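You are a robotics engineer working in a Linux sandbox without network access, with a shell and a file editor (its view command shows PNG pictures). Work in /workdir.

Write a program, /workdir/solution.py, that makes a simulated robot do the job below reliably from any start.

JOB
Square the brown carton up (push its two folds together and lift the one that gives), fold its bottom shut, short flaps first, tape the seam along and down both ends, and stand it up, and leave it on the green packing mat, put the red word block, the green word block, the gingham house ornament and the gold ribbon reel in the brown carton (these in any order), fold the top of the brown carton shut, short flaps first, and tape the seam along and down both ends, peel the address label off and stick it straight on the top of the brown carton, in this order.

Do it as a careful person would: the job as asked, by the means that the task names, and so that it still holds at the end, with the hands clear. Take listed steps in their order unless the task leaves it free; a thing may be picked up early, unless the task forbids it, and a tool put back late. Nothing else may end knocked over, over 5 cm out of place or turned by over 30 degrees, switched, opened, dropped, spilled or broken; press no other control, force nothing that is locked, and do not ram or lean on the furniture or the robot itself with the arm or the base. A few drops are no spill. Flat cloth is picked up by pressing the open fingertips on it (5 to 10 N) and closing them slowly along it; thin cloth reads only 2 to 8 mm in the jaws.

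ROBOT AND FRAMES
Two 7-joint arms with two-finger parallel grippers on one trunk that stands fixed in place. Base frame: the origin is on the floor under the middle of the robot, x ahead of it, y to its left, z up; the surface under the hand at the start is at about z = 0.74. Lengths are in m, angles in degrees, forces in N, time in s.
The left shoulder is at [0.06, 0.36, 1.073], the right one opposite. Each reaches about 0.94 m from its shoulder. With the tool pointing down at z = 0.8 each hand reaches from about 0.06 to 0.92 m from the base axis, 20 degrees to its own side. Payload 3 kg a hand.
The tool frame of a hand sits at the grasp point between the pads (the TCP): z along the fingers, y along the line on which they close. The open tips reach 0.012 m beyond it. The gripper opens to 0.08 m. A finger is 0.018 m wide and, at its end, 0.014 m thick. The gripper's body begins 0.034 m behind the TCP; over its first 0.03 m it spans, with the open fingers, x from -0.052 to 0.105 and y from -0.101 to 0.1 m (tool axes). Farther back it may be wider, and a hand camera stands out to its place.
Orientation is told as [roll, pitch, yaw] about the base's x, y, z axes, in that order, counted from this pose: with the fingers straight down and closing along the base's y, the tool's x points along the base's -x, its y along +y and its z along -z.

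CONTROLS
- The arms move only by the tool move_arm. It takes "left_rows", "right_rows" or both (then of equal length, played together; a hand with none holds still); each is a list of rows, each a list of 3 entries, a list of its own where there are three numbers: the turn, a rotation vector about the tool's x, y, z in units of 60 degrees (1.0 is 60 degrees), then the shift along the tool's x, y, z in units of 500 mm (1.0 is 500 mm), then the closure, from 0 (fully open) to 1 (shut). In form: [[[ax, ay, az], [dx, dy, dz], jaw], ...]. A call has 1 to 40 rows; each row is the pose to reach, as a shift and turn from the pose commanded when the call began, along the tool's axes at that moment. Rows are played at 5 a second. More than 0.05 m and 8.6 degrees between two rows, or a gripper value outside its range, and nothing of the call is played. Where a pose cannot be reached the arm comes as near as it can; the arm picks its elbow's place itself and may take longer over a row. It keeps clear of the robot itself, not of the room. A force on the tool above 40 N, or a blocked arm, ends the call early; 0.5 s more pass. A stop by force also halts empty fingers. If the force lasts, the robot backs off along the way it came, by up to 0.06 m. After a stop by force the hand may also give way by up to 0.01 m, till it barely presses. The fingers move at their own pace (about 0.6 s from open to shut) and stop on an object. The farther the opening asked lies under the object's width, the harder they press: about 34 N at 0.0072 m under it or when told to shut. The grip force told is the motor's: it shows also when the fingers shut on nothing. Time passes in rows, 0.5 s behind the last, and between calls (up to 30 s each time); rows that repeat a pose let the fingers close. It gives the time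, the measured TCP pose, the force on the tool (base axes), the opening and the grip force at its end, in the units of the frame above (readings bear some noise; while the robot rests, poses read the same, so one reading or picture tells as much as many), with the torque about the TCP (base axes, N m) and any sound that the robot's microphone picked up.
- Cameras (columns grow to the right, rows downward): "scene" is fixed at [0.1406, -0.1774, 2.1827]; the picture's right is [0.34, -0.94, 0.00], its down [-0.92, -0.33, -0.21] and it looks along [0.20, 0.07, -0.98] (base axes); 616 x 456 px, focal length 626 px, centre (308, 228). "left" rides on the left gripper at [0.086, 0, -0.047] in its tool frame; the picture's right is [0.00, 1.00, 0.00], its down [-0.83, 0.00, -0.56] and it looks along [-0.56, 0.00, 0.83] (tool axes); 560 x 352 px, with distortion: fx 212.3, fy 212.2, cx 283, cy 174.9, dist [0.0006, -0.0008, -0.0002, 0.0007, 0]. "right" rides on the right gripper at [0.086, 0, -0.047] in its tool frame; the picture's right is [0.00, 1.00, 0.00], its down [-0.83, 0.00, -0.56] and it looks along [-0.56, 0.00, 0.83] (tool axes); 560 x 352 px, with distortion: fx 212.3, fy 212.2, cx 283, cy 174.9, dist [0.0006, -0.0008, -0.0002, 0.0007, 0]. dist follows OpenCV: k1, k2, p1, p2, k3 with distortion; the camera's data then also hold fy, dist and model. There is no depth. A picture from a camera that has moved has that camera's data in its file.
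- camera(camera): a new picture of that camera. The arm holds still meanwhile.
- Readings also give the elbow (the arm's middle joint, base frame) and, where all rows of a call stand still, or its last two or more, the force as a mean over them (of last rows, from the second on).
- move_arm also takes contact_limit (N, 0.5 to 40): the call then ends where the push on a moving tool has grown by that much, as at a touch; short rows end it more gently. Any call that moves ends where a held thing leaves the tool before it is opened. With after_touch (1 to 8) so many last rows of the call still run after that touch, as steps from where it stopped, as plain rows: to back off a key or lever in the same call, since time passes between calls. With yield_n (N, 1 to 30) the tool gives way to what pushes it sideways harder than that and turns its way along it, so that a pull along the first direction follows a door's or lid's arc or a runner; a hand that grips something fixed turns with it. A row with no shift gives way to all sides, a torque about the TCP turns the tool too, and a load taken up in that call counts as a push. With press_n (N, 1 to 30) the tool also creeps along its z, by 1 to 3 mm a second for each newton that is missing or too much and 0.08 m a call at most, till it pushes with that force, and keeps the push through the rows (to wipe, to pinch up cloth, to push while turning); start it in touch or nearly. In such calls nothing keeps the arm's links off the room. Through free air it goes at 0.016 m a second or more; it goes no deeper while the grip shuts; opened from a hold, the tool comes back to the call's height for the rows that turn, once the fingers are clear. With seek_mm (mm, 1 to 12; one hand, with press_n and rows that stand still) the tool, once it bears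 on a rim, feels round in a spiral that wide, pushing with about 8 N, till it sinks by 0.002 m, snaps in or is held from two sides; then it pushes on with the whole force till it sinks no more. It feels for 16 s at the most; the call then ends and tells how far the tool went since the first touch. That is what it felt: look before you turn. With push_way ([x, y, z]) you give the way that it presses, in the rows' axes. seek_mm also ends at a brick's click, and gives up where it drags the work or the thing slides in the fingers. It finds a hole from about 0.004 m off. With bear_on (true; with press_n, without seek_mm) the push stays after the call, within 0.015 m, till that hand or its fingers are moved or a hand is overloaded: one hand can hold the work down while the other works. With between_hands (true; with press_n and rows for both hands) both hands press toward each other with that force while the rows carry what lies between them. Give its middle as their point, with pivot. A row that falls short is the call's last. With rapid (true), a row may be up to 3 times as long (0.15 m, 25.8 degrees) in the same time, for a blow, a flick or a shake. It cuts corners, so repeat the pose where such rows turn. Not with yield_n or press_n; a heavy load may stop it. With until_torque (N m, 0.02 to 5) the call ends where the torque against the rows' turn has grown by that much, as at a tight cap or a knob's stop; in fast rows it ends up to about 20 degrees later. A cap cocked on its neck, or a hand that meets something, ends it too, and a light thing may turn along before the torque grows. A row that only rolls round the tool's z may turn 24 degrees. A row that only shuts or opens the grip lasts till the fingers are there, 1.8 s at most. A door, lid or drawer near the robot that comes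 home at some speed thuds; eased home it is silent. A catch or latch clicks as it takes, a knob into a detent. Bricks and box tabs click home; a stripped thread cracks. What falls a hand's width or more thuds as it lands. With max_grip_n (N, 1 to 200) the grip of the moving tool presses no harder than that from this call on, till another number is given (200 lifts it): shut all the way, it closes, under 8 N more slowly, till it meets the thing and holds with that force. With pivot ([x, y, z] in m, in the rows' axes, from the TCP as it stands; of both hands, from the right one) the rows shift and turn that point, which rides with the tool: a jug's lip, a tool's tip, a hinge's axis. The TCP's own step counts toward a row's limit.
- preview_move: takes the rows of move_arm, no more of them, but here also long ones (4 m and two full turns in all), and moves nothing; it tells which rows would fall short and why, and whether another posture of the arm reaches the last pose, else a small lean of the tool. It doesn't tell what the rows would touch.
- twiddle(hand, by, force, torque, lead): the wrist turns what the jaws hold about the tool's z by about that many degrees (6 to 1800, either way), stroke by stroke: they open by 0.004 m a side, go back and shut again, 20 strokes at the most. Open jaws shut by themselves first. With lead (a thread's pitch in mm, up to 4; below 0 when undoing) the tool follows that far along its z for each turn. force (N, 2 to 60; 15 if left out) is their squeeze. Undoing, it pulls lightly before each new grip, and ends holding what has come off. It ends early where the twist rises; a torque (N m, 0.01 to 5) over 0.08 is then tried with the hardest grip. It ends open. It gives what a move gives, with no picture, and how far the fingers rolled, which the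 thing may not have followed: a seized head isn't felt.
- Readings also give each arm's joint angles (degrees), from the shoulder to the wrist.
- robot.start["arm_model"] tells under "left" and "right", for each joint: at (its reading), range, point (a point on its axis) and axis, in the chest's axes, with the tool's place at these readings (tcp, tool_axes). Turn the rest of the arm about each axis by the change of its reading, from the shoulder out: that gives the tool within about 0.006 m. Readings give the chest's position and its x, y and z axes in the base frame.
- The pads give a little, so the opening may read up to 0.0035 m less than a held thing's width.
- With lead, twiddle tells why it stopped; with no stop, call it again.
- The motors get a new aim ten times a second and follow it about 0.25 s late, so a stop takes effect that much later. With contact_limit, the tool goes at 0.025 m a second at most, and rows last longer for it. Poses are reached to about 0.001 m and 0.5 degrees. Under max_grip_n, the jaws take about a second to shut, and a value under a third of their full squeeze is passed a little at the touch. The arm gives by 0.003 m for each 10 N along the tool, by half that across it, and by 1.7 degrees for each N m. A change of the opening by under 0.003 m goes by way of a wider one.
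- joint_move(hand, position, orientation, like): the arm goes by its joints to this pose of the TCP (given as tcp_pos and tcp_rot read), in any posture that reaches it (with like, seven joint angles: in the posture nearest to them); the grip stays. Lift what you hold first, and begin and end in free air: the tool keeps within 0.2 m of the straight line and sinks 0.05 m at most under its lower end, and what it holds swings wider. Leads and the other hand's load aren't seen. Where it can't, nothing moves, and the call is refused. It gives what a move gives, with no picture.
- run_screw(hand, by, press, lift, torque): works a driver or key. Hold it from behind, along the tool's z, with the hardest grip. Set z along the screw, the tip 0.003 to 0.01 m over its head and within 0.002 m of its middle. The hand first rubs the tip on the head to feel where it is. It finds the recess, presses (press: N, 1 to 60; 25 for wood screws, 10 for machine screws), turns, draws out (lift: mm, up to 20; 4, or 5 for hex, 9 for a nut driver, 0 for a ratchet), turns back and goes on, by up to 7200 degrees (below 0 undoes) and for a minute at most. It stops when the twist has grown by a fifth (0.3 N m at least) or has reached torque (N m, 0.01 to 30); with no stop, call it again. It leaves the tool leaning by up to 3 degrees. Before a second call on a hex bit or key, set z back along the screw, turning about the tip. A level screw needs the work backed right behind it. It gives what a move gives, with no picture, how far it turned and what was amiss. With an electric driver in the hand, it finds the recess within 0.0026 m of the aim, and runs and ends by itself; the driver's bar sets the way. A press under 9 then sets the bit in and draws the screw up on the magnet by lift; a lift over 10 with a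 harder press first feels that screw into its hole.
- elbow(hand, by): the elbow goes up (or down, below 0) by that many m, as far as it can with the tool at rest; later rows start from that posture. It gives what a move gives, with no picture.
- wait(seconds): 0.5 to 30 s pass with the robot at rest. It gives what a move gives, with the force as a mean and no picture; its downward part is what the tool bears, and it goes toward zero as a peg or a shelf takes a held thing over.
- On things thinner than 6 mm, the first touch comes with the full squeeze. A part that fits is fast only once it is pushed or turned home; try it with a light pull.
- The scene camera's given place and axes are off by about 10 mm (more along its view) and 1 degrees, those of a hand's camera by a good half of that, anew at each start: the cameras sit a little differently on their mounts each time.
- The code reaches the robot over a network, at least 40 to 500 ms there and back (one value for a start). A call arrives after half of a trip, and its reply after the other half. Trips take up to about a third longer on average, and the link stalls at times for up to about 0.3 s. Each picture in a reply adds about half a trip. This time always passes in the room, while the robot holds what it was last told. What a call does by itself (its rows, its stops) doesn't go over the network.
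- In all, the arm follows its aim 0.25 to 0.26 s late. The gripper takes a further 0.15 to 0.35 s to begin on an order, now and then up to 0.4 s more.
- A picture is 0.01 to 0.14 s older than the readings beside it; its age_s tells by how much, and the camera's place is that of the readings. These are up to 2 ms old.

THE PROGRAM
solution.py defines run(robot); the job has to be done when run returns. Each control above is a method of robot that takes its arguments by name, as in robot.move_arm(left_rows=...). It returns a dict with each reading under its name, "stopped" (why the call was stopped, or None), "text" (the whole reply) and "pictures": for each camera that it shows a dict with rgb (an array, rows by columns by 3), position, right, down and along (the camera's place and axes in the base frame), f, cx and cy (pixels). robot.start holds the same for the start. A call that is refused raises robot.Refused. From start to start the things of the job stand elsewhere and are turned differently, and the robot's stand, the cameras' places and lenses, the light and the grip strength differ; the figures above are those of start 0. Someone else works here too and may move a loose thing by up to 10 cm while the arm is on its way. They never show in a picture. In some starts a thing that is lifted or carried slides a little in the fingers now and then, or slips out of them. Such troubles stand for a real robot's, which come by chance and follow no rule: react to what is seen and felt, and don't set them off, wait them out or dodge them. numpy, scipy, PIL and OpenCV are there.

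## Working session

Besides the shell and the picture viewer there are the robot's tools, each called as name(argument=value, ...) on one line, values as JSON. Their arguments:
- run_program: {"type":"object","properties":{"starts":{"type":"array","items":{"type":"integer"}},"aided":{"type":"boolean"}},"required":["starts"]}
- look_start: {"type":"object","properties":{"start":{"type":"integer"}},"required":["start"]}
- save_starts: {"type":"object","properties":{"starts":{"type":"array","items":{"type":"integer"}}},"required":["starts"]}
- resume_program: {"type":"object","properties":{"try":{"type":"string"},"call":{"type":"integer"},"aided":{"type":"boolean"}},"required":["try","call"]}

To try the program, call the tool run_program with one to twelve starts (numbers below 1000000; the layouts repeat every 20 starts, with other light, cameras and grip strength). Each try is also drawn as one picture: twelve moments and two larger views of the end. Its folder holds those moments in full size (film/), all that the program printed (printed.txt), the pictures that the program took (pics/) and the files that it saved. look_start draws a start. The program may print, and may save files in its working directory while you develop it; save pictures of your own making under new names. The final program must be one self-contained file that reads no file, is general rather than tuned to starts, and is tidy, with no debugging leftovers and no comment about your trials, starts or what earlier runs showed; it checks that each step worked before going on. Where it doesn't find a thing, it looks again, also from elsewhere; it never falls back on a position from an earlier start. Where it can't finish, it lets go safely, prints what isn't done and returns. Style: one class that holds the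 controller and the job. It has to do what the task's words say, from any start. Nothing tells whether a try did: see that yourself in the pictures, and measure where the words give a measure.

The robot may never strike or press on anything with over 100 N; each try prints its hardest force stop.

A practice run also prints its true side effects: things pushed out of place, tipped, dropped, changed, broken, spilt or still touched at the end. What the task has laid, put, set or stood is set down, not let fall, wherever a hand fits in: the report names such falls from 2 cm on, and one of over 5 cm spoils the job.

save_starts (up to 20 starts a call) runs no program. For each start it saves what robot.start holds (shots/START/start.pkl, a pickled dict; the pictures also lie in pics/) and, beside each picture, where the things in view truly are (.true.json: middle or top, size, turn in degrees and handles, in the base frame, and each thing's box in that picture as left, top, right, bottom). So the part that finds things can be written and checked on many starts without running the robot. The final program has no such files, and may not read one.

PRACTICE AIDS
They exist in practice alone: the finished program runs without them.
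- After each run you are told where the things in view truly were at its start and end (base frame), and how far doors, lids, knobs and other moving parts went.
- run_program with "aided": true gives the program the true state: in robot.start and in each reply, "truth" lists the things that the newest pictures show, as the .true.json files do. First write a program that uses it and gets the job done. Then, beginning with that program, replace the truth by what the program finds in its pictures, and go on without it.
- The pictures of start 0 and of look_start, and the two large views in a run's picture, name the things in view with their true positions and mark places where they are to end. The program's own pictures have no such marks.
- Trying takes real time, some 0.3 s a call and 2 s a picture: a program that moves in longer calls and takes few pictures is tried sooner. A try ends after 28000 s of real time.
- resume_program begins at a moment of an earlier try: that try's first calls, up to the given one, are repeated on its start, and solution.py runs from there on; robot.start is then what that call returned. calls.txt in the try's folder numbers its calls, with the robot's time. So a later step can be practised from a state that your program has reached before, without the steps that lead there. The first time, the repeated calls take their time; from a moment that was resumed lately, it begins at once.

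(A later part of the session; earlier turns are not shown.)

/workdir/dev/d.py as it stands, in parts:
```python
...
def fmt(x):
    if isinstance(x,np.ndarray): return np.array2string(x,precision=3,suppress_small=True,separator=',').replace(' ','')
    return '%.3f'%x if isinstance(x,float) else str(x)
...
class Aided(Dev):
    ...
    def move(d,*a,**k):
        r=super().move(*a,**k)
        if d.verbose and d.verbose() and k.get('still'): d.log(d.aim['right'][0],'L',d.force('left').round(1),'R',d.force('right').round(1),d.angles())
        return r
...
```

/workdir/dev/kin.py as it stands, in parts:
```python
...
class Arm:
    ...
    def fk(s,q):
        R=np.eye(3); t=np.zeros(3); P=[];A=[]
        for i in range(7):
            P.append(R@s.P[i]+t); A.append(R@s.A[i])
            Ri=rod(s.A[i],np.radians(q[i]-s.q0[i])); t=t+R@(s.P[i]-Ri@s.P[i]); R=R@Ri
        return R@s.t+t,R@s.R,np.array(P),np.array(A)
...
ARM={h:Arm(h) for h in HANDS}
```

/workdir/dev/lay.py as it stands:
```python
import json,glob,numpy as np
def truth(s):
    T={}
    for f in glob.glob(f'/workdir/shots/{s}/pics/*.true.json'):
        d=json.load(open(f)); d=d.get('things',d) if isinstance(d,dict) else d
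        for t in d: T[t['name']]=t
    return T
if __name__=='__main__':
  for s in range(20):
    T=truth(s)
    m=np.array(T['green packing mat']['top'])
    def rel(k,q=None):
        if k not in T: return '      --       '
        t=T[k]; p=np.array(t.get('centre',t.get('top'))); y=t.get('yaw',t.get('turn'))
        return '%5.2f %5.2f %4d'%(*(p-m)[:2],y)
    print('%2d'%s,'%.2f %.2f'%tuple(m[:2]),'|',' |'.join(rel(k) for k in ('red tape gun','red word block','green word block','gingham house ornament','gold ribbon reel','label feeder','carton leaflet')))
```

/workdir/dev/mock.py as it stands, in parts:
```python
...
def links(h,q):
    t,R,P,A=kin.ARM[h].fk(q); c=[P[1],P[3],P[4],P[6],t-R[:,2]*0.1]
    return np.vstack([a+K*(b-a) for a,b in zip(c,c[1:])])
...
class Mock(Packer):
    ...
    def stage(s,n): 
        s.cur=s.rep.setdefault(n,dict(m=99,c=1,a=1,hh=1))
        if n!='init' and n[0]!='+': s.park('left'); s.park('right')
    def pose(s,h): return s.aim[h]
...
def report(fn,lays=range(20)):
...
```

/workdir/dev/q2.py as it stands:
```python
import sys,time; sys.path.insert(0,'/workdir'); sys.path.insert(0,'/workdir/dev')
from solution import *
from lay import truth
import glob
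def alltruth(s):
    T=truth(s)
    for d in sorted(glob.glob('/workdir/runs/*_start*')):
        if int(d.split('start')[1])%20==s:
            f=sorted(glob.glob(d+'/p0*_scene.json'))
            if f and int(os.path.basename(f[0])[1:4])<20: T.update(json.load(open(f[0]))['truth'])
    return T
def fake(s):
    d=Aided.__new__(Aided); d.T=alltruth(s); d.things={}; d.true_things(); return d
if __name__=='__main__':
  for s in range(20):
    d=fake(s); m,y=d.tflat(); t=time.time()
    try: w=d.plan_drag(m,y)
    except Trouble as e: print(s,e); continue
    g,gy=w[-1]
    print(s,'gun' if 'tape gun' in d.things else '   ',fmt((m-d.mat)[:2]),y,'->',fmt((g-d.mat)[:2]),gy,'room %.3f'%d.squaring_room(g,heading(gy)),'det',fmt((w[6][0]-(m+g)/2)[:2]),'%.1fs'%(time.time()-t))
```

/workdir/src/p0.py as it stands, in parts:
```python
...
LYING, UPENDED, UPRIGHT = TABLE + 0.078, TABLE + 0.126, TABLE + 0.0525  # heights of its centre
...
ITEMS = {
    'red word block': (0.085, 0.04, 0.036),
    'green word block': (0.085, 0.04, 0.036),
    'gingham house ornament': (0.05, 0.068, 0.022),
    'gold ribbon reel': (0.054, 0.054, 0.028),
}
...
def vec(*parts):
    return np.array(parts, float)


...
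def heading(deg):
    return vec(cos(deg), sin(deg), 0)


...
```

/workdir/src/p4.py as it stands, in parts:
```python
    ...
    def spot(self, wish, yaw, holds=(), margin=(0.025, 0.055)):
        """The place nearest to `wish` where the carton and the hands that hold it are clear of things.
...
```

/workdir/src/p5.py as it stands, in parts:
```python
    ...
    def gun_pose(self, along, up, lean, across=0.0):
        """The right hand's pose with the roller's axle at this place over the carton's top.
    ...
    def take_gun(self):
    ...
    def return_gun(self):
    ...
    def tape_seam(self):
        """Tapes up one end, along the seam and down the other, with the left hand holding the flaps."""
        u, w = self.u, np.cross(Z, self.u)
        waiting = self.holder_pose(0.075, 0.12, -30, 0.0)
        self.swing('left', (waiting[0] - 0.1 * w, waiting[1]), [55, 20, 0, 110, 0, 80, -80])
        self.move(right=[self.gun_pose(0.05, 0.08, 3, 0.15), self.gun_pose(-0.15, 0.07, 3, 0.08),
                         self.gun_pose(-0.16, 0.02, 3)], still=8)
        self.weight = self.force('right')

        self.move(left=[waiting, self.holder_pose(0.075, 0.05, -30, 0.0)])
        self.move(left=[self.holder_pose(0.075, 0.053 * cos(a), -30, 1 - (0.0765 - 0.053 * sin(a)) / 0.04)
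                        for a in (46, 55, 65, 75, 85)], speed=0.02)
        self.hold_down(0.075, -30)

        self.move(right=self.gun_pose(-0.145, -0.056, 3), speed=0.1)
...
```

```bash
cd /workdir && cat dev/d.py dev/x2.py dev/b.sh dev/last.sh dev/m dev/vt.py
```

```text
import json, os, sys, traceback, pickle
def fmt(x):
    if isinstance(x,np.ndarray): return np.array2string(x,precision=3,suppress_small=True,separator=',').replace(' ','')
    return '%.3f'%x if isinstance(x,float) else str(x)
class Dev(Packer):
    def __init__(s,robot):
        s.f=open('log.txt','a'); s.n=0; s.T={}; s.now={}; s.tf=open('truth.jsonl','a'); s.npic=0
        s.note(robot.start)
        if 'left_tcp_pos' not in robot.start:
            r=robot.wait(seconds=0.5); s.n+=1; s.note(r); robot.start=r
        super().__init__(robot)
        r=s.read
        s.jaw={h:(0.0 if r[h+'_grip_width']>0.078 else 1.0 if r[h+'_grip_force']>1 else float(np.clip(1-r[h+'_grip_width']/0.08,0,1))) for h in HANDS}
    def log(s,*a): s.f.write('#%d '%s.n+' '.join(fmt(x) for x in a)+'\n'); s.f.flush()
    def note(s,r):
        tr=r.get('truth')
        if tr is not None:
            if isinstance(tr,dict): tr=tr.get('things',tr)
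            s.now={t['name']:t for t in tr}; s.T.update(s.now)
            s.tf.write(json.dumps({'n':s.n,'t':r.get('t'),'truth':tr})+'\n'); s.tf.flush()
    def call(s,control,**a):
        s.n+=1
        r=super().call(control,**a); s.note(r)
        keys=('t:','left_','right_','chest','left joints','right joints','stops so far')
        ex=[l for l in r['text'].split('\n') if l and not l.startswith(keys)] if control!='camera' else []
        if ex and not (r['stopped'] and 'contact_limit' in a): s.log(' !','|'.join(ex)[:260])
        if control=='camera':
            for c,P in r['pictures'].items():
                if c==a['camera']:
                    name='p%03d_%s'%(s.n,c); cv2.imwrite(name+'.png',P['rgb'][:,:,::-1])
                    d={k:(v.tolist() if isinstance(v,np.ndarray) else v) for k,v in P.items() if k!='rgb'}
                    if c!='scene': p,R=s.pose(c); d.update(tcp=p.tolist(),R=R.tolist(),mount=s.mount[c].tolist(),width=s.read[c+'_grip_width'])
                    d['truth']=s.T; json.dump(d,open(name+'.json','w'))
        return r
    def q(s,h): return np.round(s.read[h+'_joint angles']).astype(int)
    def angles(s): return ' '.join('%s=%d'%(''.join(w[0] for w in k.split()[2:]),t['now']) for k,t in sorted(s.now.items()) if 'now' in t and (t['now'] or 'wall' in k))
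    def st(s,tag=''):
        s.call('wait',seconds=0.5); s.log(tag,'t=%d'%s.read['t'],'L',s.force('left').round(1),'R',s.force('right').round(1),s.angles())
    def pic(s,c): return s.call('camera',camera=c)['pictures'][c]
    def dump(s,key='carton'):
        for k,t in sorted(s.now.items()):
            if key in k and 'leaflet' not in k: s.log('  ',k.replace('brown carton ',''),*[vec(*t[q]) if isinstance(t[q],list) else t[q] for q in ('centre','pivot','top','now','yaw','tilt') if q in t])
    def true_things(s):
        T=s.T
        for k in list(ITEMS)+['label feeder']:
            if k in T: s.things[k]=(level(T[k]['centre']),T[k]['yaw'])
        for k in T:
            if k.endswith('tape gun'): s.things['tape gun']=(level(T[k]['handles'][0]),T[k]['yaw'])
        if 'green packing mat' in T: s.mat=level(T['green packing mat']['top'])
def guarded(robot,fn,cls=None):
    d=(cls or Dev)(robot)
    try: fn(d)
    except Exception as e:
        d.log('EXC',repr(e)[:300],[ (f.name,f.lineno) for f in traceback.extract_tb(e.__traceback__)][-5:],d.q('left'),d.q('right'))
    d.log('END t=%d'%d.read['t'])
class Aided(Dev):
    verbose=False
    def survey(d):
        down=lambda y: view_pose(vec(0.46,y,1.2),vec(0.54,y,TABLE),Y)
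        d.move(down(0.1),down(-0.36)); d.pic('left'); d.pic('right'); d.true_things()
        tg={'left':d.mat+vec(0.03,0.26,TABLE),'right':d.mat+vec(0.02,-0.2,TABLE)}
        def place(h,yaw,back,z):
            yaw=yaw*SIDE[h]
            return view_pose(tg[h]-heading(yaw)*back+Z*z,tg[h],heading(yaw+90))
        for st in ((70,0.06,0.34),(0,0.12,0.3),(-60,0.06,0.34)):
            d.move_both(place,[st]); d.pic('left'); d.pic('right')
        d.park('left'); d.park('right'); d.pic('scene'); d.true_things()
    def tflat(d):
        t=d.T['brown carton inside']; u=heading(t['yaw']); v=np.cross(Z,u)
        return level(t['top'])+0.044*v+u*(FLAT_L/2-0.11),t['yaw']
    def find_flat(d,middle=None,yaw=None):
        if middle is not None:
            d.look(level(middle,TABLE))
        r=d.tflat(); d.log('flat',*r,'exp',middle,yaw); return r
    def move(d,*a,**k):
        r=super().move(*a,**k)
        if d.verbose and d.verbose() and k.get('still'): d.log(d.aim['right'][0],'L',d.force('left').round(1),'R',d.force('right').round(1),d.angles())
        return r
    def tcarton(d,z):
        """true centre and u from the pivots of visible flaps"""
        d.dump()
    def look(d,t,h='right'):
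        o='left' if h=='right' else 'right'
        d.park(o); d.swing(h,view_pose(t+vec(-0.08,0,0.3),t,Y)); d.pic(h)
    def tpose(d,z=None,yaw=None):
        """carton centre and u from the truth of walls/flap pivots seen now"""
        N={k.replace('brown carton ',''):t for k,t in d.now.items() if k.startswith('brown carton ')}
        yaw=bearing(d.u) if yaw is None else yaw; z=d.centre[2] if z is None else z
        ax=[vec(*t['axis']) for k,t in N.items() if 'flap' in k and k.split()[0] in('front','back')]
        u=unit(level(sum(a*np.sign(a@heading(yaw)) for a in ax))); w=np.cross(Z,u); cs=[]
        for k,t in N.items():
            if 'flap' not in k: continue
            p=level(t['pivot']); s=k.split()[0]
            if s in('left','right'): c=p+u*0.1115*(1 if s=='left' else -1)
            elif z==LYING: c=p
            else: c=p-w*0.0765*(1 if (s=='back')==(z==UPENDED) else -1)
            if z==LYING: c=c+w*(0.051 if s in('front','back') else 0.047)*(1 if 'bottom' in k else -1)
            cs.append(c)
        c=level(np.mean(cs,0),z); d.log('true',c,bearing(u),'off',(c-d.centre)*1000,'spread %.1f'%(np.ptp(cs,axis=0).max()*1000),d.angles()); d.centre,d.u=c,u
    def find_carton(d): d.look(d.centre); d.tpose()
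    def run_roller(d,pose,normal,*a):
        mv=d.move; tr=[]
        def m(*x,**k):
            r=mv(*x,**k); tr.append('%.1f'%((d.force('right')-d.weight)@normal)); return r
        d.move=m
        try: o=super().run_roller(pose,normal,*a)
        finally: del d.move; d.log('roller',' '.join(tr),d.angles(),d.q('right'))
        d.log('  offset',o,d.read['right_grip_width']); return o
    def peek(d,h,eye,t):
        al=unit(t-eye); r0=unit(np.cross(Z,al))
        for k in (0,1):
            try: d.swing(h,view_pose(eye,t,r0 if k==0 else -r0)); return d.pic(h)
            except Trouble as e: d.log('peek',str(e)[:80])
def job(d):
    d.mat=vec(0.466,-0.185,0); d.u=heading(-135.4); d.centre=vec(0.529,-0.117,UPENDED); d.park('left'); d.park('right'); d.pic('scene'); d.true_things()
    d.take_gun(); d.log(d.q('right')); d.pic('right'); d.tape_seam(); d.st('taped'); d.park('left'); d.pic('right'); d.return_gun(); d.st('back'); d.find_carton()
    t=d.centre+Z*0.03
    d.peek('right',t+d.u*0.2+Z*0.15,t+d.u*0.1); d.rise('right'); d.park('right')
    d.peek('left',t-d.u*0.2+Z*0.15,t-d.u*0.1); d.log(list(d.now))
def run(robot): guarded(robot,job,Aided)
#!/bin/bash
# b.sh exp.py : src + dev/d.py + exp -> solution.py
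cd /workdir; cat src/p[0-8]*.py dev/d.py "$@" > solution.py; python3 -m py_compile solution.py
#!/bin/bash
d=$(ls -d /workdir/runs/* | sort | tail -1); rm -f /workdir/last; ln -s $d /workdir/last; echo $d; cut -c1-${1:-220} $d/log.txt
#!/bin/bash
# m cols scale files(relative to last run) -> view/a.png
cd /workdir/last; rm -f /workdir/view/a.png; python3 /workdir/dev/mont.py /workdir/view/a.png $@
import numpy as np, cv2, json, sys
sys.path.insert(0,'/workdir/dev')
from core import *
def load(f):
    f=f[:-4] if f.endswith('.png') else f
    P=json.load(open(f+'.json'))
    for k in ('position','right','down','along'): P[k]=np.array(P[k])
    P['rgb']=cv2.imread(f+'.png')[:,:,::-1].copy()
    return P
def proj(P,pts):
    d=np.asarray(pts,float)-P['position']
    z=d@P['along']; z=np.where(z>1e-3,z,1e-3)
    return np.stack([P['cx']+P['f']*(d@P['right'])/z,P['cy']+P.get('fy',P['f'])*(d@P['down'])/z],-1)
def ray(P,u,v):
    return unit(P['along']+P['right']*(u-P['cx'])/P['f']+P['down']*(v-P['cy'])/P.get('fy',P['f']))
def hit(P,u,v,o,n):
    d=ray(P,u,v); return P['position']+d*((np.array(o)-P['position'])@n)/(d@n)
def ortho(P,o,ex,ey,xr,yr,sc=3000,grid=0.02):
    xs=np.arange(xr[0],xr[1],1/sc); ys=np.arange(yr[1],yr[0],-1/sc)
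    G=np.array(o)+xs[None,:,None]*np.array(ex)+ys[:,None,None]*np.array(ey)
    uv=proj(P,G).astype(np.float32)
    im=cv2.remap(P['rgb'][:,:,::-1],uv[...,0],uv[...,1],cv2.INTER_CUBIC)
    if grid:
        ov=im.copy()
        for x in np.arange(np.ceil(xr[0]/grid),xr[1]/grid)*grid:
            c=int(round((x-xr[0])*sc)); cv2.line(ov,(c,0),(c,len(ys)),(255,255,0),1); cv2.putText(im,'%d'%round(x*1000),(c+1,10),0,0.35,(0,255,255),1);cv2.putText(ov,'%d'%round(x*1000),(c+1,10),0,0.35,(0,255,255),1)
        for y in np.arange(np.ceil(yr[0]/grid),yr[1]/grid)*grid:
            r=int(round((yr[1]-y)*sc)); cv2.line(ov,(0,r),(len(xs),r),(255,255,0),1); cv2.putText(im,'%d'%round(y*1000),(0,r-1),0,0.35,(0,255,255),1);cv2.putText(ov,'%d'%round(y*1000),(0,r-1),0,0.35,(0,255,255),1)
        im=cv2.addWeighted(im,0.7,ov,0.3,0)
    return im
def tile(ims,cols,out):
    H=max(i.shape[0] for i in ims); W=max(i.shape[1] for i in ims)
    rows=(len(ims)+cols-1)//cols
    M=np.zeros((rows*H,cols*W,3),np.uint8)
    for k,im in enumerate(ims): M[k//cols*H:k//cols*H+im.shape[0],k%cols*W:k%cols*W+im.shape[1]]=im
    cv2.imwrite(out,M)
```

```bash
cd /workdir && cat dev/mock.py dev/m1.py dev/kin.py; ls runs | tail -10; ls runs/041_start0; sed -n 1,60p dev/e10.py
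```

```text
import sys; sys.path.insert(0,'/workdir'); sys.path.insert(0,'/workdir/dev')
import kin
from solution import *
from q2 import alltruth
K=np.linspace(0,1,8)[:,None]
def links(h,q):
    t,R,P,A=kin.ARM[h].fk(q); c=[P[1],P[3],P[4],P[6],t-R[:,2]*0.1]
    return np.vstack([a+K*(b-a) for a,b in zip(c,c[1:])])
BOX=np.array([(x,y,z) for x in(-.025,.025) for y in np.linspace(-.102,.102,9) for z in(-.037,-.1)])
class Mock(Packer):
    def __init__(s,lay):
        s.T=alltruth(lay); s.things={}; Dev.true_things(s); s.sounds=''; s.centre=None
        if 'tape gun' not in s.things: s.things['tape gun']=(s.mat+vec(-0.04,-0.32,0),5)
        s.qs={h:kin.ARM[h].q0.copy() for h in HANDS}; s.aim={h:s.rest_pose(h) for h in HANDS}; s.jaw={h:0. for h in HANDS}; s.read={}
        s.rep={}; s.stage('init'); s.skip=()
        for h in HANDS: s.swing(h,s.aim[h])
    def stage(s,n): 
        s.cur=s.rep.setdefault(n,dict(m=99,c=1,a=1,hh=1))
        if n!='init' and n[0]!='+': s.park('left'); s.park('right')
    def pose(s,h): return s.aim[h]
    def force(s,h): return s.u*SIDE[h]*5
    def check(s,hs):
        c=s.cur
        for h in hs:
            q,err,m,P=kin.ARM[h].ik(*s.aim[h],s.qs[h],it=10,null=0.1)
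            if err>0.002: q,err,m,P=kin.ARM[h].ik(*s.aim[h],q,it=40,null=0.1)
            s.qs[h]=q; m=m if err<0.002 else -err*1000
            if m<c['m']: c['m']=m; c['q']=h[0]+str(np.round(q).astype(int).tolist())
            pts=hand_points(*s.aim[h],s.jaw[h])
            for k,v in s.things.items():
                if k in s.skip: continue
                d=clearance(pts,{k:v})
                if d<c['c']: c['c']=d; c['w']=h[0]+':'+k.split()[-1]
            d=pts[:len(HAND_HULL),2].min()-TABLE
            if d<c['c']: c['c']=d; c['w']=h[0]+':table'
        c['a']=min(c['a'],np.linalg.norm(links('left',s.qs['left'])[:,None]-links('right',s.qs['right'])[None],axis=-1).min())
        a,b=[np.vstack([hand_points(*s.aim[h],s.jaw[h]),s.aim[h][0]+BOX@s.aim[h][1].T]) for h in HANDS]
        c['hh']=min(c['hh'],np.linalg.norm(a[:,None]-b[None],axis=-1).min())
    def play(s,rows,opt):
        n=len(next(iter(rows.values())))
        for i in sorted(set(range(2,n,3))|{n-1}):
            for h in rows: s.aim[h],s.jaw[h]=rows[h][i][:2],rows[h][i][2]
            s.check(rows)
        return {'stopped':'x' if 'contact_limit' in opt else None}
    class robot:
        class Refused(Exception): pass
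    def call(s,control,**a):
        if control=='joint_move':
            h=a['hand']; R=Rotation.from_euler('xyz',a['orientation'],degrees=True).as_matrix()@DOWN
            A=kin.ARM[h]; s.qs[h]=A.ik(vec(*a['position']),R,np.clip(a['like'],A.lo,A.hi),null=0.02)[0]; s.aim[h]=(vec(*a['position']),R); s.check([h])
        return {'stopped':None}
def report(fn,lays=range(20)):
    import multiprocessing as mp
    global FN; FN=fn
    with mp.Pool(2) as p: R=p.map(one,list(lays))
    for st in R[0]:
        if st=='init': continue
        rs=[(l,r[st]) for l,r in zip(lays,R) if st in r]
        f=lambda k,n,g:' '.join(g(l,r) for l,r in sorted(rs,key=lambda x:x[1][k])[:n])
        w=min(rs,key=lambda x:x[1]['m'])[1]
        print('%-8s'%st,'joint',f('m',3,lambda l,r:'%d:%.0f'%(l,r['m'])),w.get('q'),'| clr',f('c',3,lambda l,r:'%d:%.0f%s'%(l,r['c']*1000,r.get('w'))),'| arm',f('a',1,lambda l,r:'%d:%.0f'%(l,r['a']*1000)),'| hand',f('hh',1,lambda l,r:'%d:%.0f'%(l,r['hh']*1000)))
def one(l):
    m=Mock(l); FN(m); return m.rep
from mock import *
def tape(d,n):
    d.stage('hold'+n)
    d.swing('left',d.holder_pose(0.075,0.13,-30),[55,20,0,110,0,80,95]); d.move(left=d.holder_pose(0.075,0,-30))
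    d.stage('+near'+n)
    d.swing('right',d.gun_pose(-0.15,0.03,3),[8,20,0,100,45,108,45])
    d.move(right=[d.gun_pose(*a) for a in((-0.135,-0.055,3),(-0.125,0,3),(-0.106,0.012,0),(-0.02,0.012,-25))])
    d.stage('+swap'+n)
    d.move(left=[d.holder_pose(0.08,0.06,-30)]); d.move(left=d.shifted('left',0.2*Y+0.05*Z))
    d.move(right=[d.gun_pose(*a) for a in((0.03,0.012,20),(0.1,0.012,60))])
    d.swing('left',d.holder_pose(-0.05,0.1,20)); d.move(left=d.holder_pose(-0.05,0,20))
    d.stage('+far'+n)
    d.move(right=[d.gun_pose(*a) for a in((0.13,0.012,70),(0.125,-0.055,70),(0.22,-0.04,60))])
def fn(d):
    mid,yaw=Aided.tflat(d); w=d.plan_drag(mid,yaw)
    d.stage('drag'); d.drag_flat(w); g,gy=w[-1]; u=d.u=heading(gy)
    d.stage('square')
    def place(h,a,up=0):
        p,R,j=d.fold_pose(h,u,a); return g+p+Z*up,R,j
    d.hover(place,(2,0.03)); d.move_both(place,[(2,),(30,),(60,),(86,)]); d.move(left=(d.aim['left'][0]+0.2*Z-0.2*u,leaning(u,10))); d.move(right=[place('right',a) for a in(110,135)])
    d.centre=level(g+u*0.0175,LYING); d.rise(*HANDS)
    if len(sys.argv)>1: print(fmt(d.mat[:2]),gy,'%.3f'%d.squaring_room(g,u))
    d.stage('roll1'); d.roll_over((-0.028,0.05,-25,(38,38)),90,UPENDED)
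    d.stage('spread'); d.spread(True)
    d.stage('shorts'); d.fold(False,0)
    d.stage('turn'); d.carry(d.spot(vec(.53,-.12,UPENDED),-135,margin=(.03,.02)),-135)
    d.stage('longs'); d.fold(True,-46); tape(d,'')
    d.stage('roll2'); d.roll_over((0.05,0.025,62,(38,36)),-90,LYING)
    d.stage('roll3'); d.roll_over((0.025,0.053,60,(38,27)),-90,UPRIGHT,0.52)
    d.stage('spread2'); d.spread(True); d.spread(False)
    for k in ITEMS: d.things.pop(k)
    d.stage('shorts2'); d.fold(False,-50)
    d.stage('turn2'); d.carry(d.spot(vec(.53,-.12,UPRIGHT),-135,[(UPRIGHT,(0,.033,0,(15,15)),0)],(.03,.02)),-135)
    d.stage('longs2'); d.fold(True,-46); tape(d,'2')
report(fn)
import numpy as np, pickle, sys
sys.path.insert(0,'/workdir/dev')
from core import *
AM=pickle.load(open('/workdir/shots/0/start.pkl','rb'))['arm_model']
CH=V(0,0,1.0729)
def rod(a,t):
    K=np.array([[0,-a[2],a[1]],[a[2],0,-a[0]],[-a[1],a[0],0]]); return np.eye(3)+np.sin(t)*K+(1-np.cos(t))*K@K
class Arm:
    def __init__(s,h):
        m=AM[h]; s.q0=np.array(m['at']); s.lo,s.hi=np.array(m['range']).T
        s.P=np.array(m['point'])+CH; s.A=np.array([unit(a) for a in m['axis']]); s.t=np.array(m['tcp'])+CH; s.R=Rot.from_matrix(np.array(m['tool_axes']).T).as_matrix()
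    def fk(s,q):
        R=np.eye(3); t=np.zeros(3); P=[];A=[]
        for i in range(7):
            P.append(R@s.P[i]+t); A.append(R@s.A[i])
            Ri=rod(s.A[i],np.radians(q[i]-s.q0[i])); t=t+R@(s.P[i]-Ri@s.P[i]); R=R@Ri
        return R@s.t+t,R@s.R,np.array(P),np.array(A)
    def ik(s,p,R,q,it=60,null=0.3):
        q=np.array(q,float); mid=(s.lo+s.hi)/2; half=(s.hi-s.lo)/2
        for k in range(it):
            t,Rr,P,A=s.fk(q)
            e=np.r_[p-t,0.3*Rot.from_matrix(R@Rr.T).as_rotvec()]
            J=np.vstack([np.cross(A,t-P).T,0.3*A.T])
            Ji=J.T@np.linalg.inv(J@J.T+1e-4*np.eye(6))
            g=-((q-mid)/half)**5*(null if k<it-8 else 0)
            dq=Ji@e+(np.eye(7)-Ji@J)@g
            dq*=min(1,0.3/(np.abs(dq).max()+1e-9))
            q=np.clip(q+np.degrees(dq),s.lo,s.hi)
        t,Rr,P,A=s.fk(q)
        err=np.linalg.norm(p-t)+0.3*np.linalg.norm(Rot.from_matrix(R@Rr.T).as_rotvec())
        return q,err,np.minimum(q-s.lo,s.hi-q).min(),P
    def sols(s,p,R,n=12,seed=0):
        rng=np.random.default_rng(seed); out=[]
        for k in range(n):
            q=s.q0+(rng.normal(size=7)*V(50,30,50,20,70,40,80) if k else 0)
            q,err,m,P=s.ik(p,R,np.clip(q,s.lo,s.hi))
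            if err<0.002 and P[3][2]>0.95 and all(np.abs(q-o[0]).max()>40 for o in out): out.append((q,m,P))
        return sorted(out,key=lambda o:-o[1])
    def path(s,poses,q):
        ms=[];qs=[]
        for p,R in poses:
            q,err,m,P=s.ik(p,R,q,it=25)
            ms.append(m if err<0.002 else -err*1000); qs.append(q)
        return np.array(ms),np.array(qs)
ARM={h:Arm(h) for h in HANDS}
032_start0
033_start0
034_start0
035_start110
036_start0
037_start0
038_start0
039_start0
040_start0
041_start0
calls.txt
film
film.png
log.txt
p002_scene.json
p002_scene.png
p008_right.json
p008_right.png
pics
printed.txt
solution.py
truth.jsonl
def run(robot):
    c=Dev(robot); c.wait(0.5)
    u=hdir(-84); C=V(0.491,-0.159,0.9185); t=-u; w=np.cross(Z,u)
    def go(*st,**opt): return c.move(right=[c.gp(C+t*s+Z*z,t,lean) for s,z,lean in st],**opt)
    def step(s,z,l,v=0.03,tag=''):
        r=go(*[(s,z,l)]*4,v=v); f=V(*r['right_mean force'])+Z*4.1; f=V(f@t,f[2])
        c.log('#%d'%c.n,tag,V(s,z)*1000,l,f.round(1),r['right_ft_torque'][0],r['right_grip_width'],c.angles()[:22]); return f
    p,R=c.cmd['left']
    c.move(left=[(p,R)]*8,press_n=14,push_way=list(R.T@-Z),bear_on=True)
    go((-0.16,0.02,3),(-0.135,-0.075,3))
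    s=-0.126; z=-0.075
    for F in (2,2.6,3.2,3.8,4.4):
        for i in range(4):
            f=-step(s,z,3)[0]
            if abs(f-F)<0.3: break
            s+=np.clip((F-f)*0.0009,-0.002,0.002)
        z+=0.015; step(s,z,3,tag='ROLL')
    step(s-0.008,0,3); step(s-0.008,0.02,3)
    s=-0.106; z=0.009; step(s,0.02,3)
    for l,F in ((3,3),(3,5),(-10,6),(-22,6),(-35,6),(10,6)):
        for i in range(5):
            f=step(s,z,l)[1]
            if abs(f-F)<0.7: break
            z-=np.clip((F-f)*0.0004,-0.002,0.002)
        s+=0.018; step(s,z,l,tag='ROLL')
    step(s,z+0.03,10,v=0.1);step(s,z+0.06,10,v=0.1);step(s,z+0.09,10,v=0.1);step(s,z+0.12,10,v=0.1)
    go((-0.3,0.1,-10)); c.pic('scene','s0')
    go((-0.25,-0.05,-40)); c.pic('right','r0')
```

View /workdir/start0/pics/000_scene.png

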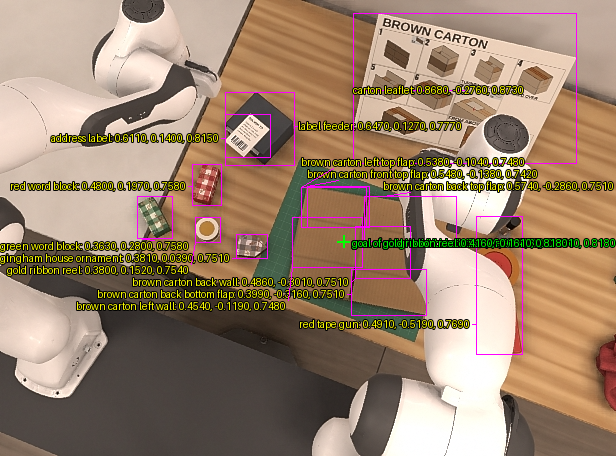

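```bash
cd /workdir && python3 - <<'E'
import re
s=open('src/p5.py').read()
s=s.replace("""        self.move(right=[self.gun_pose(0.05, 0.08, 3, 0.15), self.gun_pose(-0.15, 0.07, 3, 0.08),
                         self.gun_pose(-0.16, 0.02, 3)], still=8)""","""        self.move(right=[self.gun_pose(0.1, 0.09, 35), self.gun_pose(-0.155, 0.085, 30),
                         self.gun_pose(-0.16, 0.02, 12), self.gun_pose(-0.15, -0.02, 3)], still=8)""")
open('src/p5.py','w').write(s)
E
cat > dev/m2.py <<'E'
from mock import *
class M2(Mock):
    def force(s,h): return vec(0,0,0)
    def grip(s,h,j,**k): s.jaw[h]=j; return 0.02
    def run_roller(s,pose,normal,gain,offset,stations,push):
        s.stage('+run%d'%len(s.rep))
        s.move(right=[pose(x,offset-0.008) for x in stations]); s.stage('+aft%d'%len(s.rep)); return offset-0.008
def one(l):
    d=M2(l); d.u=heading(-135); d.centre=d.spot(vec(.53,-.12,UPENDED),-135,margin=(.03,.02)); d.skip=('tape gun',)
    d.stage('take'); d.take_gun(); d.stage('+in'); d.tape_seam(); d.stage('+ret'); d.return_gun()
    return d.rep
import mock; mock.one=one
report(None,[0,1,4,7,16,18])
E
dev/b.sh dev/x2.py; cd dev; OMP_NUM_THREADS=1 python3 m2.py
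```

```text
take     joint 4:-174 1:-37 7:-29 r[-79, 26, 78, 99, 155, -33, -181] | clr 0:17r:table 1:17r:table 4:17r:table | arm 18:603 | hand 1:509
+in      joint 4:-922 1:28 7:29 r[-15, 91, 162, 35, 108, -33, -88] | clr 16:142l:block 0:163l:ornament 1:165l:ornament | arm 1:84 | hand 0:28
+run3    joint 4:-971 1:55 0:55 r[-14, 96, 164, 35, 101, -33, -79] | clr 0:237r:feeder 1:237r:feeder 16:237r:feeder | arm 1:161 | hand 0:63
+aft4    joint 4:-970 0:52 1:53 r[-15, 92, 164, 35, 103, -33, -76] | clr 0:270r:feeder 1:270r:feeder 7:270r:feeder | arm 1:160 | hand 0:91
+run5    joint 4:-1041 1:26 0:27 r[-15, 95, 164, 35, 100, -33, -57] | clr 0:240r:feeder 1:240r:feeder 7:240r:feeder | arm 1:107 | hand 0:96
+aft6    joint 0:47 7:47 16:49 l[65, -5, 0, 127, -29, 73, -57] | clr 16:165l:block 0:179l:ornament 1:180l:ornament | arm 18:133 | hand 0:58
+run7    joint 4:-1013 7:27 16:27 r[-30, 88, 132, 36, 137, -33, -71] | clr 0:232r:table 1:232r:table 4:232r:table | arm 18:279 | hand 0:85
+aft8    joint 4:-563 7:23 0:23 r[-100, 98, 99, 120, 164, -33, -149] | clr 16:106l:feeder 0:114l:feeder 1:114l:feeder | arm 4:356 | hand 0:171
+run9    joint 4:-518 7:23 0:23 r[-99, 94, 87, 121, 164, -33, -162] | clr 0:127r:table 1:127r:table 4:127r:table | arm 4:405 | hand 0:270
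+aft10   joint 4:-888 7:21 0:21 r[-110, 99, 117, 101, 164, -33, -137] | clr 16:125l:feeder 18:126l:feeder 0:131r:table | arm 4:446 | hand 0:298
+ret     joint 4:-1042 1:7 7:9 r[-104, 84, 123, 75, 164, -33, -142] | clr 0:17r:table 1:17r:table 4:17r:table | arm 7:370 | hand 7:239
```

```bash
cd /workdir/dev && cat q2.py | head -12; python3 - <<'E'
from mock import *
for l in range(20):
    m=Mock(l); print(l,fmt(m.mat[:2]),'gun',fmt(m.things['tape gun'][0][:2]),round(m.things['tape gun'][1]),'feeder',fmt(m.things['label feeder'][0][:2]),round(m.things['label feeder'][1]),[k for k in m.T if 'gun' in k], [(fmt(m.things[k][0][:2]),round(m.things[k][1])) for k in ITEMS if k in m.things])
E
```

```text
import sys,time; sys.path.insert(0,'/workdir'); sys.path.insert(0,'/workdir/dev')
from solution import *
from lay import truth
import glob
def alltruth(s):
    T=truth(s)
    for d in sorted(glob.glob('/workdir/runs/*_start*')):
        if int(d.split('start')[1])%20==s:
            f=sorted(glob.glob(d+'/p0*_scene.json'))
            if f and int(os.path.basename(f[0])[1:4])<20: T.update(json.load(open(f[0]))['truth'])
    return T
def fake(s):
0 [0.466,-0.185] gun [0.413,-0.573] 24 feeder [0.647,0.127] -110 ['red tape gun'] [('[0.48,0.197]', 6), ('[0.363,0.28]', -130), ('[0.381,0.039]', -166), ('[0.38,0.152]', 53)]
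1 [0.466,-0.185] gun [0.398,-0.479] -8 feeder [0.669,0.133] -73 ['red tape gun'] [('[0.34,0.088]', -98), ('[0.342,0.201]', 87), ('[0.513,0.034]', -8), ('[0.44,0.174]', -46)]
2 [0.516,-0.135] gun [0.504,-0.465] -3 feeder [0.692,0.129] -86 ['red tape gun'] [('[0.375,0.141]', 21), ('[0.399,0.253]', -101), ('[0.517,0.154]', 92), ('[0.527,0.248]', 137)]
3 [0.516,-0.235] gun [0.476,-0.555] 5 feeder [0.76,0.041] -75 [] [('[0.42,0.044]', -64), ('[0.406,0.152]', -90), ('[0.521,0.051]', -126), ('[0.535,0.152]', -126)]Traceback (most recent call last):
  File "<stdin>", line 3, in <module>
KeyError: 'label feeder'
```

resume_program(try="040_start0", call=192, aided=true)

```text
start 0: the program ran to its end; ended at 485 s after 11 calls; force stops 0; side effects: order gun is still touched; picture: runs/042_start0/film.png
truly, at the start (base frame, m): green packing mat top [0.466, -0.185, 0.74], turned -90.0 degrees; red word block middle [0.48, 0.197, 0.758], turned 6.0 degrees; brown carton inside top [0.416, -0.161, 0.818], turned -80.0 degrees; green word block middle [0.363, 0.28, 0.758], turned -130.0 degrees; gingham house ornament middle [0.381, 0.039, 0.751], turned -166.0 degrees; gold ribbon reel middle [0.38, 0.152, 0.754], turned 53.0 degrees; address label middle [0.611, 0.14, 0.815], turned -110.0 degrees; label feeder middle [0.647, 0.127, 0.777], turned -110.0 degrees; brown carton back top flap middle [0.574, -0.286, 0.751], turned to 0.0 degrees (shut 90.0, open 0.0); brown carton back wall middle [0.486, -0.301, 0.751], turned to 178.0 degrees (shut 90.0, open 0.0); red tape gun middle [0.491, -0.519, 0.769], turned 24.0 degrees; brown carton back bottom flap middle [0.399, -0.316, 0.751], turned to 0.0 degrees (shut 90.0, open 0.0); brown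 carton front top flap middle [0.548, -0.138, 0.742], turned to 0.0 degrees (shut 90.0, open 0.0); carton leaflet middle [0.868, -0.276, 0.873], turned -83.0 degrees; brown carton left top flap middle [0.538, -0.104, 0.748], turned to 0.0 degrees (shut 90.0, open 0.0); brown carton left wall middle [0.454, -0.119, 0.748], turned to 2.0 degrees (shut 90.0, open 0.0)
truly, at the end (base frame, m): brown carton middle [0.475, -0.063, 0.866], turned -135.0 degrees; green packing mat top [0.466, -0.185, 0.74], turned -90.0 degrees; red word block middle [0.48, 0.197, 0.758], turned 6.0 degrees; brown carton inside top [0.529, -0.118, 0.911], turned -135.0 degrees; green word block middle [0.363, 0.28, 0.758], turned -130.0 degrees; gingham house ornament middle [0.381, 0.039, 0.751], turned -166.0 degrees; gold ribbon reel middle [0.38, 0.152, 0.754], turned 53.0 degrees; address label middle [0.611, 0.14, 0.815], turned -110.0 degrees; red tape gun middle [0.676, 0.003, 1.045], turned -36.0 degrees; brown carton front bottom flap middle [0.493, -0.081, 0.946], turned to 41.6 degrees (shut 90.0, open 0.0); brown carton right bottom flap middle [0.477, -0.169, 0.913], turned to 90.9 degrees (shut 90.0, open 0.0); brown carton back bottom flap middle [0.565, -0.153, 0.944], turned to 44.4 degrees (shut 90.0, open 0.0); brown carton left bottom flap middle [0.582, -0.066, 0.912], turned to 91.4 degrees (shut 90.0, open 0.0); brown carton right wall middle [0.45, -0.196, 0.866], turned to 90.1 degrees (shut 90.0, open 0.0); brown carton left wall middle [0.609, -0.039, 0.866], turned to 90.1 degrees (shut 90.0, open 0.0); brown carton back wall middle [0.584, -0.172, 0.866], turned to 89.9 degrees (shut 90.0, open 0.0)
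truly, parts that move: brown carton back top flap turns from 90 (shut) to 0 (open) degrees: 0 at the start, 0 to 1.2 on the way, 1.2 at the end; brown carton back wall turns from 90 (shut) to 0 (open) degrees: 178 at the start, 89.9 to 178 on the way, 89.9 at the end; brown carton back bottom flap turns from 90 (shut) to 0 (open) degrees: 0 at the start, 0 to 44.4 on the way, 44.4 at the end; brown carton front top flap turns from 90 (shut) to 0 (open) degrees: 0 at the start, 0 to 1.1 on the way, 1.1 at the end; brown carton left top flap turns from 90 (shut) to 0 (open) degrees: 0 at the start, 0 to 0 on the way, 0 at the end; brown carton left wall turns from 90 (shut) to 0 (open) degrees: 2 at the start, 2 to 90.1 on the way, 90.1 at the end; brown carton front bottom flap turns from 90 (shut) to 0 (open) degrees: 41.6 at the start, 41.6 to 41.6 on the way, 41.6 at the end; brown carton right bottom flap turns from 90 (shut) to 0 (open) degrees: 90.9 at the start, 90.9 to 90.9 on the way, 90.9 at the end
```

```bash
cd /workdir && dev/last.sh 300; ls last
```

```text
/workdir/runs/042_start0
#7 [-31,-27,-1,146,27,49,-72]
#11  ! left hand out of reach, approached as far as the arm can: row 1 (row 1: the arm would meet the other arm; short by 0.033 m and 0.0 degrees)
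#11 EXC Trouble('a pose is out of reach') [('job', 748), ('tape_seam', 597), ('move', 708), ('move', 190), ('play', 211)] [69,10,-8,109,-29,72,-62] [-5,49,37,62,34,97,68]
#11 END t=485
calls.txt
film
film.png
log.txt
p002_scene.json
p002_scene.png
p008_right.json
p008_right.png
pics
printed.txt
solution.py
truth.jsonl
```

View /workdir/runs/042_start0/film.png

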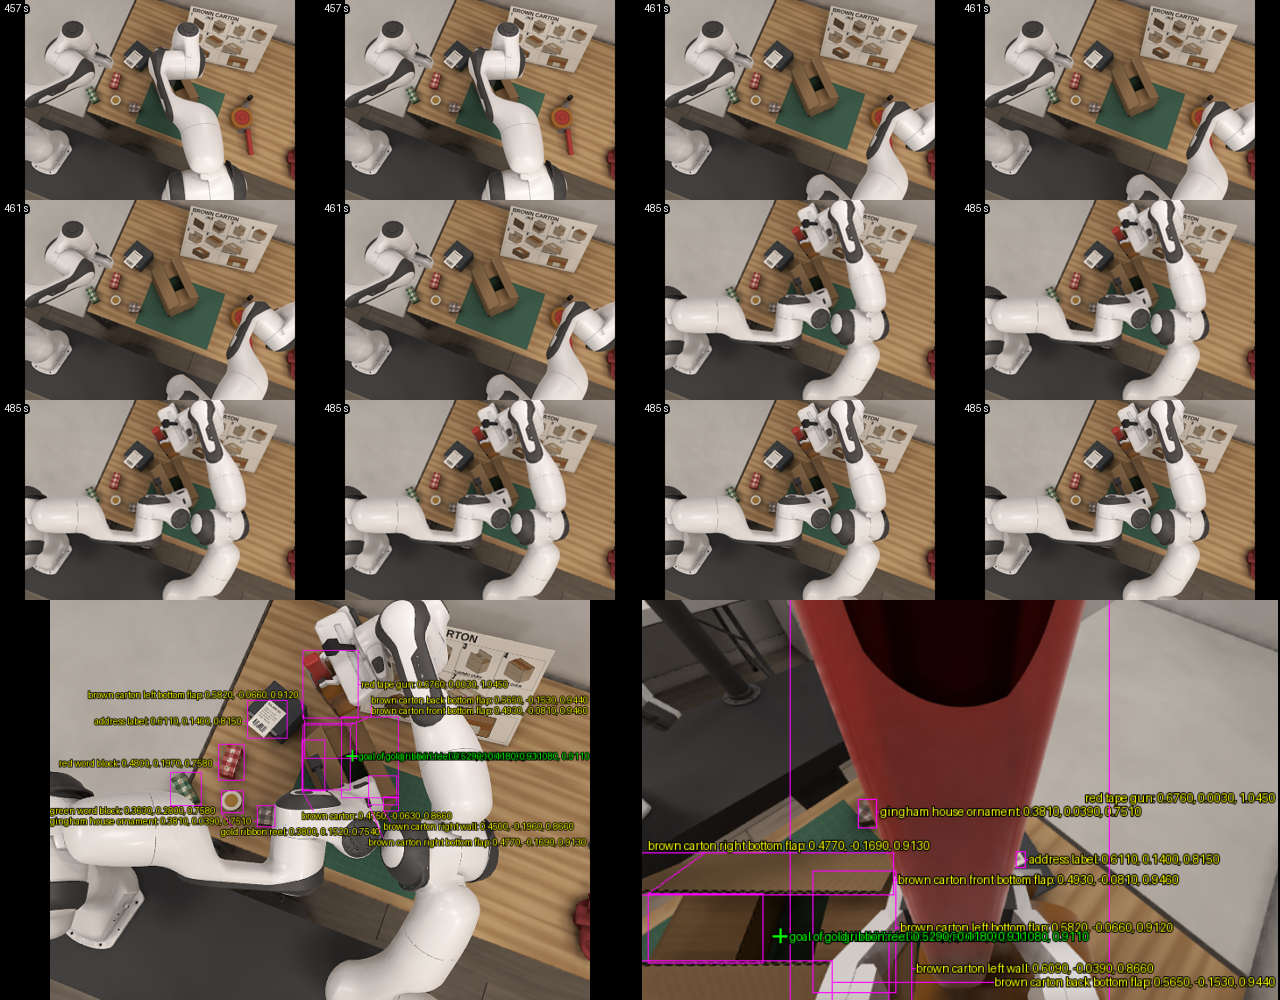

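```bash
cd /workdir/dev && python3 - <<'E'
from mock import *
for l in range(20):
    m=Mock(l); g=lambda k:(fmt(m.things[k][0][:2]),round(m.things[k][1])) if k in m.things else None
    print(l,fmt(m.mat[:2]),'gun',g('tape gun'),[k for k in m.T if 'gun' in k],'feeder',g('label feeder'))
E
tail -5 ../last/calls.txt
```

```text
0 [0.466,-0.185] gun ('[0.413,-0.573]', 24) ['red tape gun'] feeder ('[0.647,0.127]', -110)
1 [0.466,-0.185] gun ('[0.398,-0.479]', -8) ['red tape gun'] feeder ('[0.669,0.133]', -73)
2 [0.516,-0.135] gun ('[0.504,-0.465]', -3) ['red tape gun'] feeder ('[0.692,0.129]', -86)
3 [0.516,-0.235] gun ('[0.476,-0.555]', 5) [] feeder ('[0.76,0.041]', -75)
4 [0.566,-0.185] gun ('[0.526,-0.505]', 5) [] feeder None
5 [0.466,-0.135] gun ('[0.426,-0.455]', 5) [] feeder ('[0.713,0.145]', -60)
6 [0.466,-0.185] gun ('[0.417,-0.482]', -10) ['red tape gun'] feeder ('[0.666,0.127]', -59)
7 [0.466,-0.085] gun ('[0.426,-0.405]', 5) [] feeder ('[0.616,0.222]', -94)
8 [0.516,-0.085] gun ('[0.524,-0.436]', 21) ['red tape gun'] feeder None
9 [0.516,-0.085] gun ('[0.428,-0.347]', 3) ['red tape gun'] feeder None
10 [0.566,-0.185] gun ('[0.501,-0.572]', 17) ['red tape gun'] feeder ('[0.764,0.141]', -93)
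11 [0.566,-0.185] gun ('[0.526,-0.505]', 5) [] feeder ('[0.722,0.115]', -90)
12 [0.566,-0.085] gun ('[0.499,-0.395]', -20) ['red tape gun'] feeder None
13 [0.466,-0.185] gun ('[0.426,-0.505]', 5) [] feeder ('[0.622,0.115]', -90)
14 [0.466,-0.135] gun ('[0.426,-0.455]', 5) [] feeder ('[0.622,0.165]', -90)
15 [0.466,-0.135] gun ('[0.426,-0.455]', 5) [] feeder ('[0.622,0.165]', -90)
16 [0.466,-0.235] gun ('[0.465,-0.556]', -5) ['red tape gun'] feeder ('[0.702,0.038]', -71)
17 [0.466,-0.135] gun ('[0.426,-0.455]', 5) [] feeder ('[0.708,0.13]', -106)
18 [0.466,-0.185] gun ('[0.431,-0.505]', -10) ['red tape gun'] feeder ('[0.582,0.098]', -79)
19 [0.566,-0.185] gun ('[0.526,-0.505]', 5) [] feeder None
199 472.3 s move_arm
200 472.6 s camera
201 475.8 s joint_move
202 483.4 s move_arm
203 485.0 s move_arm
```

```bash
cd /workdir/dev && python3 - <<'E'
from mock import *
ql=vec(69,10,-8,109,-29,72,-62); qr=vec(-5,49,37,62,34,97,68)
a,b=links('left',ql),links('right',qr)
D=np.linalg.norm(a[:,None]-b[None],axis=-1); i,j=np.unravel_index(D.argmin(),D.shape); print(D.min(),i,j,a[i],b[j])
for h,q in(('left',ql),('right',qr)):
    t,R,P,A=kin.ARM[h].fk(q); print(h,P.round(3),t.round(3),A.round(2))
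print(kin.ARM['right'].lo,kin.ARM['right'].hi,kin.ARM['left'].lo,kin.ARM['left'].hi)
E
grep -h "meet the other" ../runs/*/log.txt ../runs/*/printed.txt | cut -c1-260 | head
```

```text
0.19495658671243435 23 10 [ 0.37145717 -0.13330861  1.14392529] [ 0.44860884 -0.29233618  1.22618051]
left [[ 0.06   0.36   1.073]
 [ 0.06   0.36   1.073]
 [ 0.08   0.309  1.384]
 [ 0.119  0.238  1.37 ]
 [ 0.303 -0.09   1.257]
 [ 0.303 -0.09   1.257]
 [ 0.371 -0.133  1.144]] [ 0.407 -0.099  1.057] [[ 0.    0.   -1.  ]
 [ 0.93  0.36  0.  ]
 [-0.06  0.16 -0.98]
 [ 0.88  0.48  0.02]
 [-0.43  0.76  0.48]
 [ 0.87  0.21  0.45]
 [-0.36 -0.35  0.87]]
right [[ 0.06  -0.36   1.073]
 [ 0.06  -0.36   1.073]
 [ 0.298 -0.381  1.28 ]
 [ 0.345 -0.335  1.23 ]
 [ 0.708 -0.185  1.216]
 [ 0.708 -0.185  1.216]
 [ 0.712 -0.066  1.145]] [0.651 0.    1.102] [[ 0.    0.    1.  ]
 [ 0.09  1.    0.  ]
 [ 0.75 -0.07  0.66]
 [-0.32  0.83  0.45]
 [ 0.86  0.46 -0.22]
 [-0.05  0.51  0.86]
 [-0.61  0.67 -0.43]]
[-164.  -99. -164.    6. -164.  -33. -209.] [164.  99. 164. 174. 164. 179. 119.] [-164.  -99. -164.    6. -164.  -33. -209.] [164.  99. 164. 174. 164. 179. 119.]
  #4  left hand out of reach, approached as far as the arm can: row 3 (row 3: the arm would meet the other arm; short by 0.009 m and 0.0 degrees)
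10 0.035 left hand would fall short: row 9 (row 9: the arm would meet the other arm; short by 0.005 m and 0.0 degrees; another posture of the arm reaches the last pose)
15 0.035 left hand would fall short: row 12 (row 12: the arm would meet the other arm; short by 0.005 m and 0.0 degrees; another posture of the arm reaches the last pose)
15 0.050 right hand would fall short: row 22 (row 22: the arm would meet the other arm; short by 0.006 m and 0.0 degrees; another posture of the arm reaches the last pose)
  #5  left hand out of reach, approached as far as the arm can: row 5 (row 5: the arm would meet the other arm; short by 0.02 m and 5.0 degrees)|the left forearm leant on something, up to 16 N|heard: rip
  #20  left hand out of reach, approached as far as the arm can: row 26 (row 26: the arm would meet the other arm; short by 0.014 m and 0.0 degrees)
  #50  right hand out of reach, approached as far as the arm can: row 1 (row 1: the arm would meet the other arm; short by 0.003 m and 0.0 degrees)
#11  ! left hand out of reach, approached as far as the arm can: row 1 (row 1: the arm would meet the other arm; short by 0.033 m and 0.0 degrees)
```

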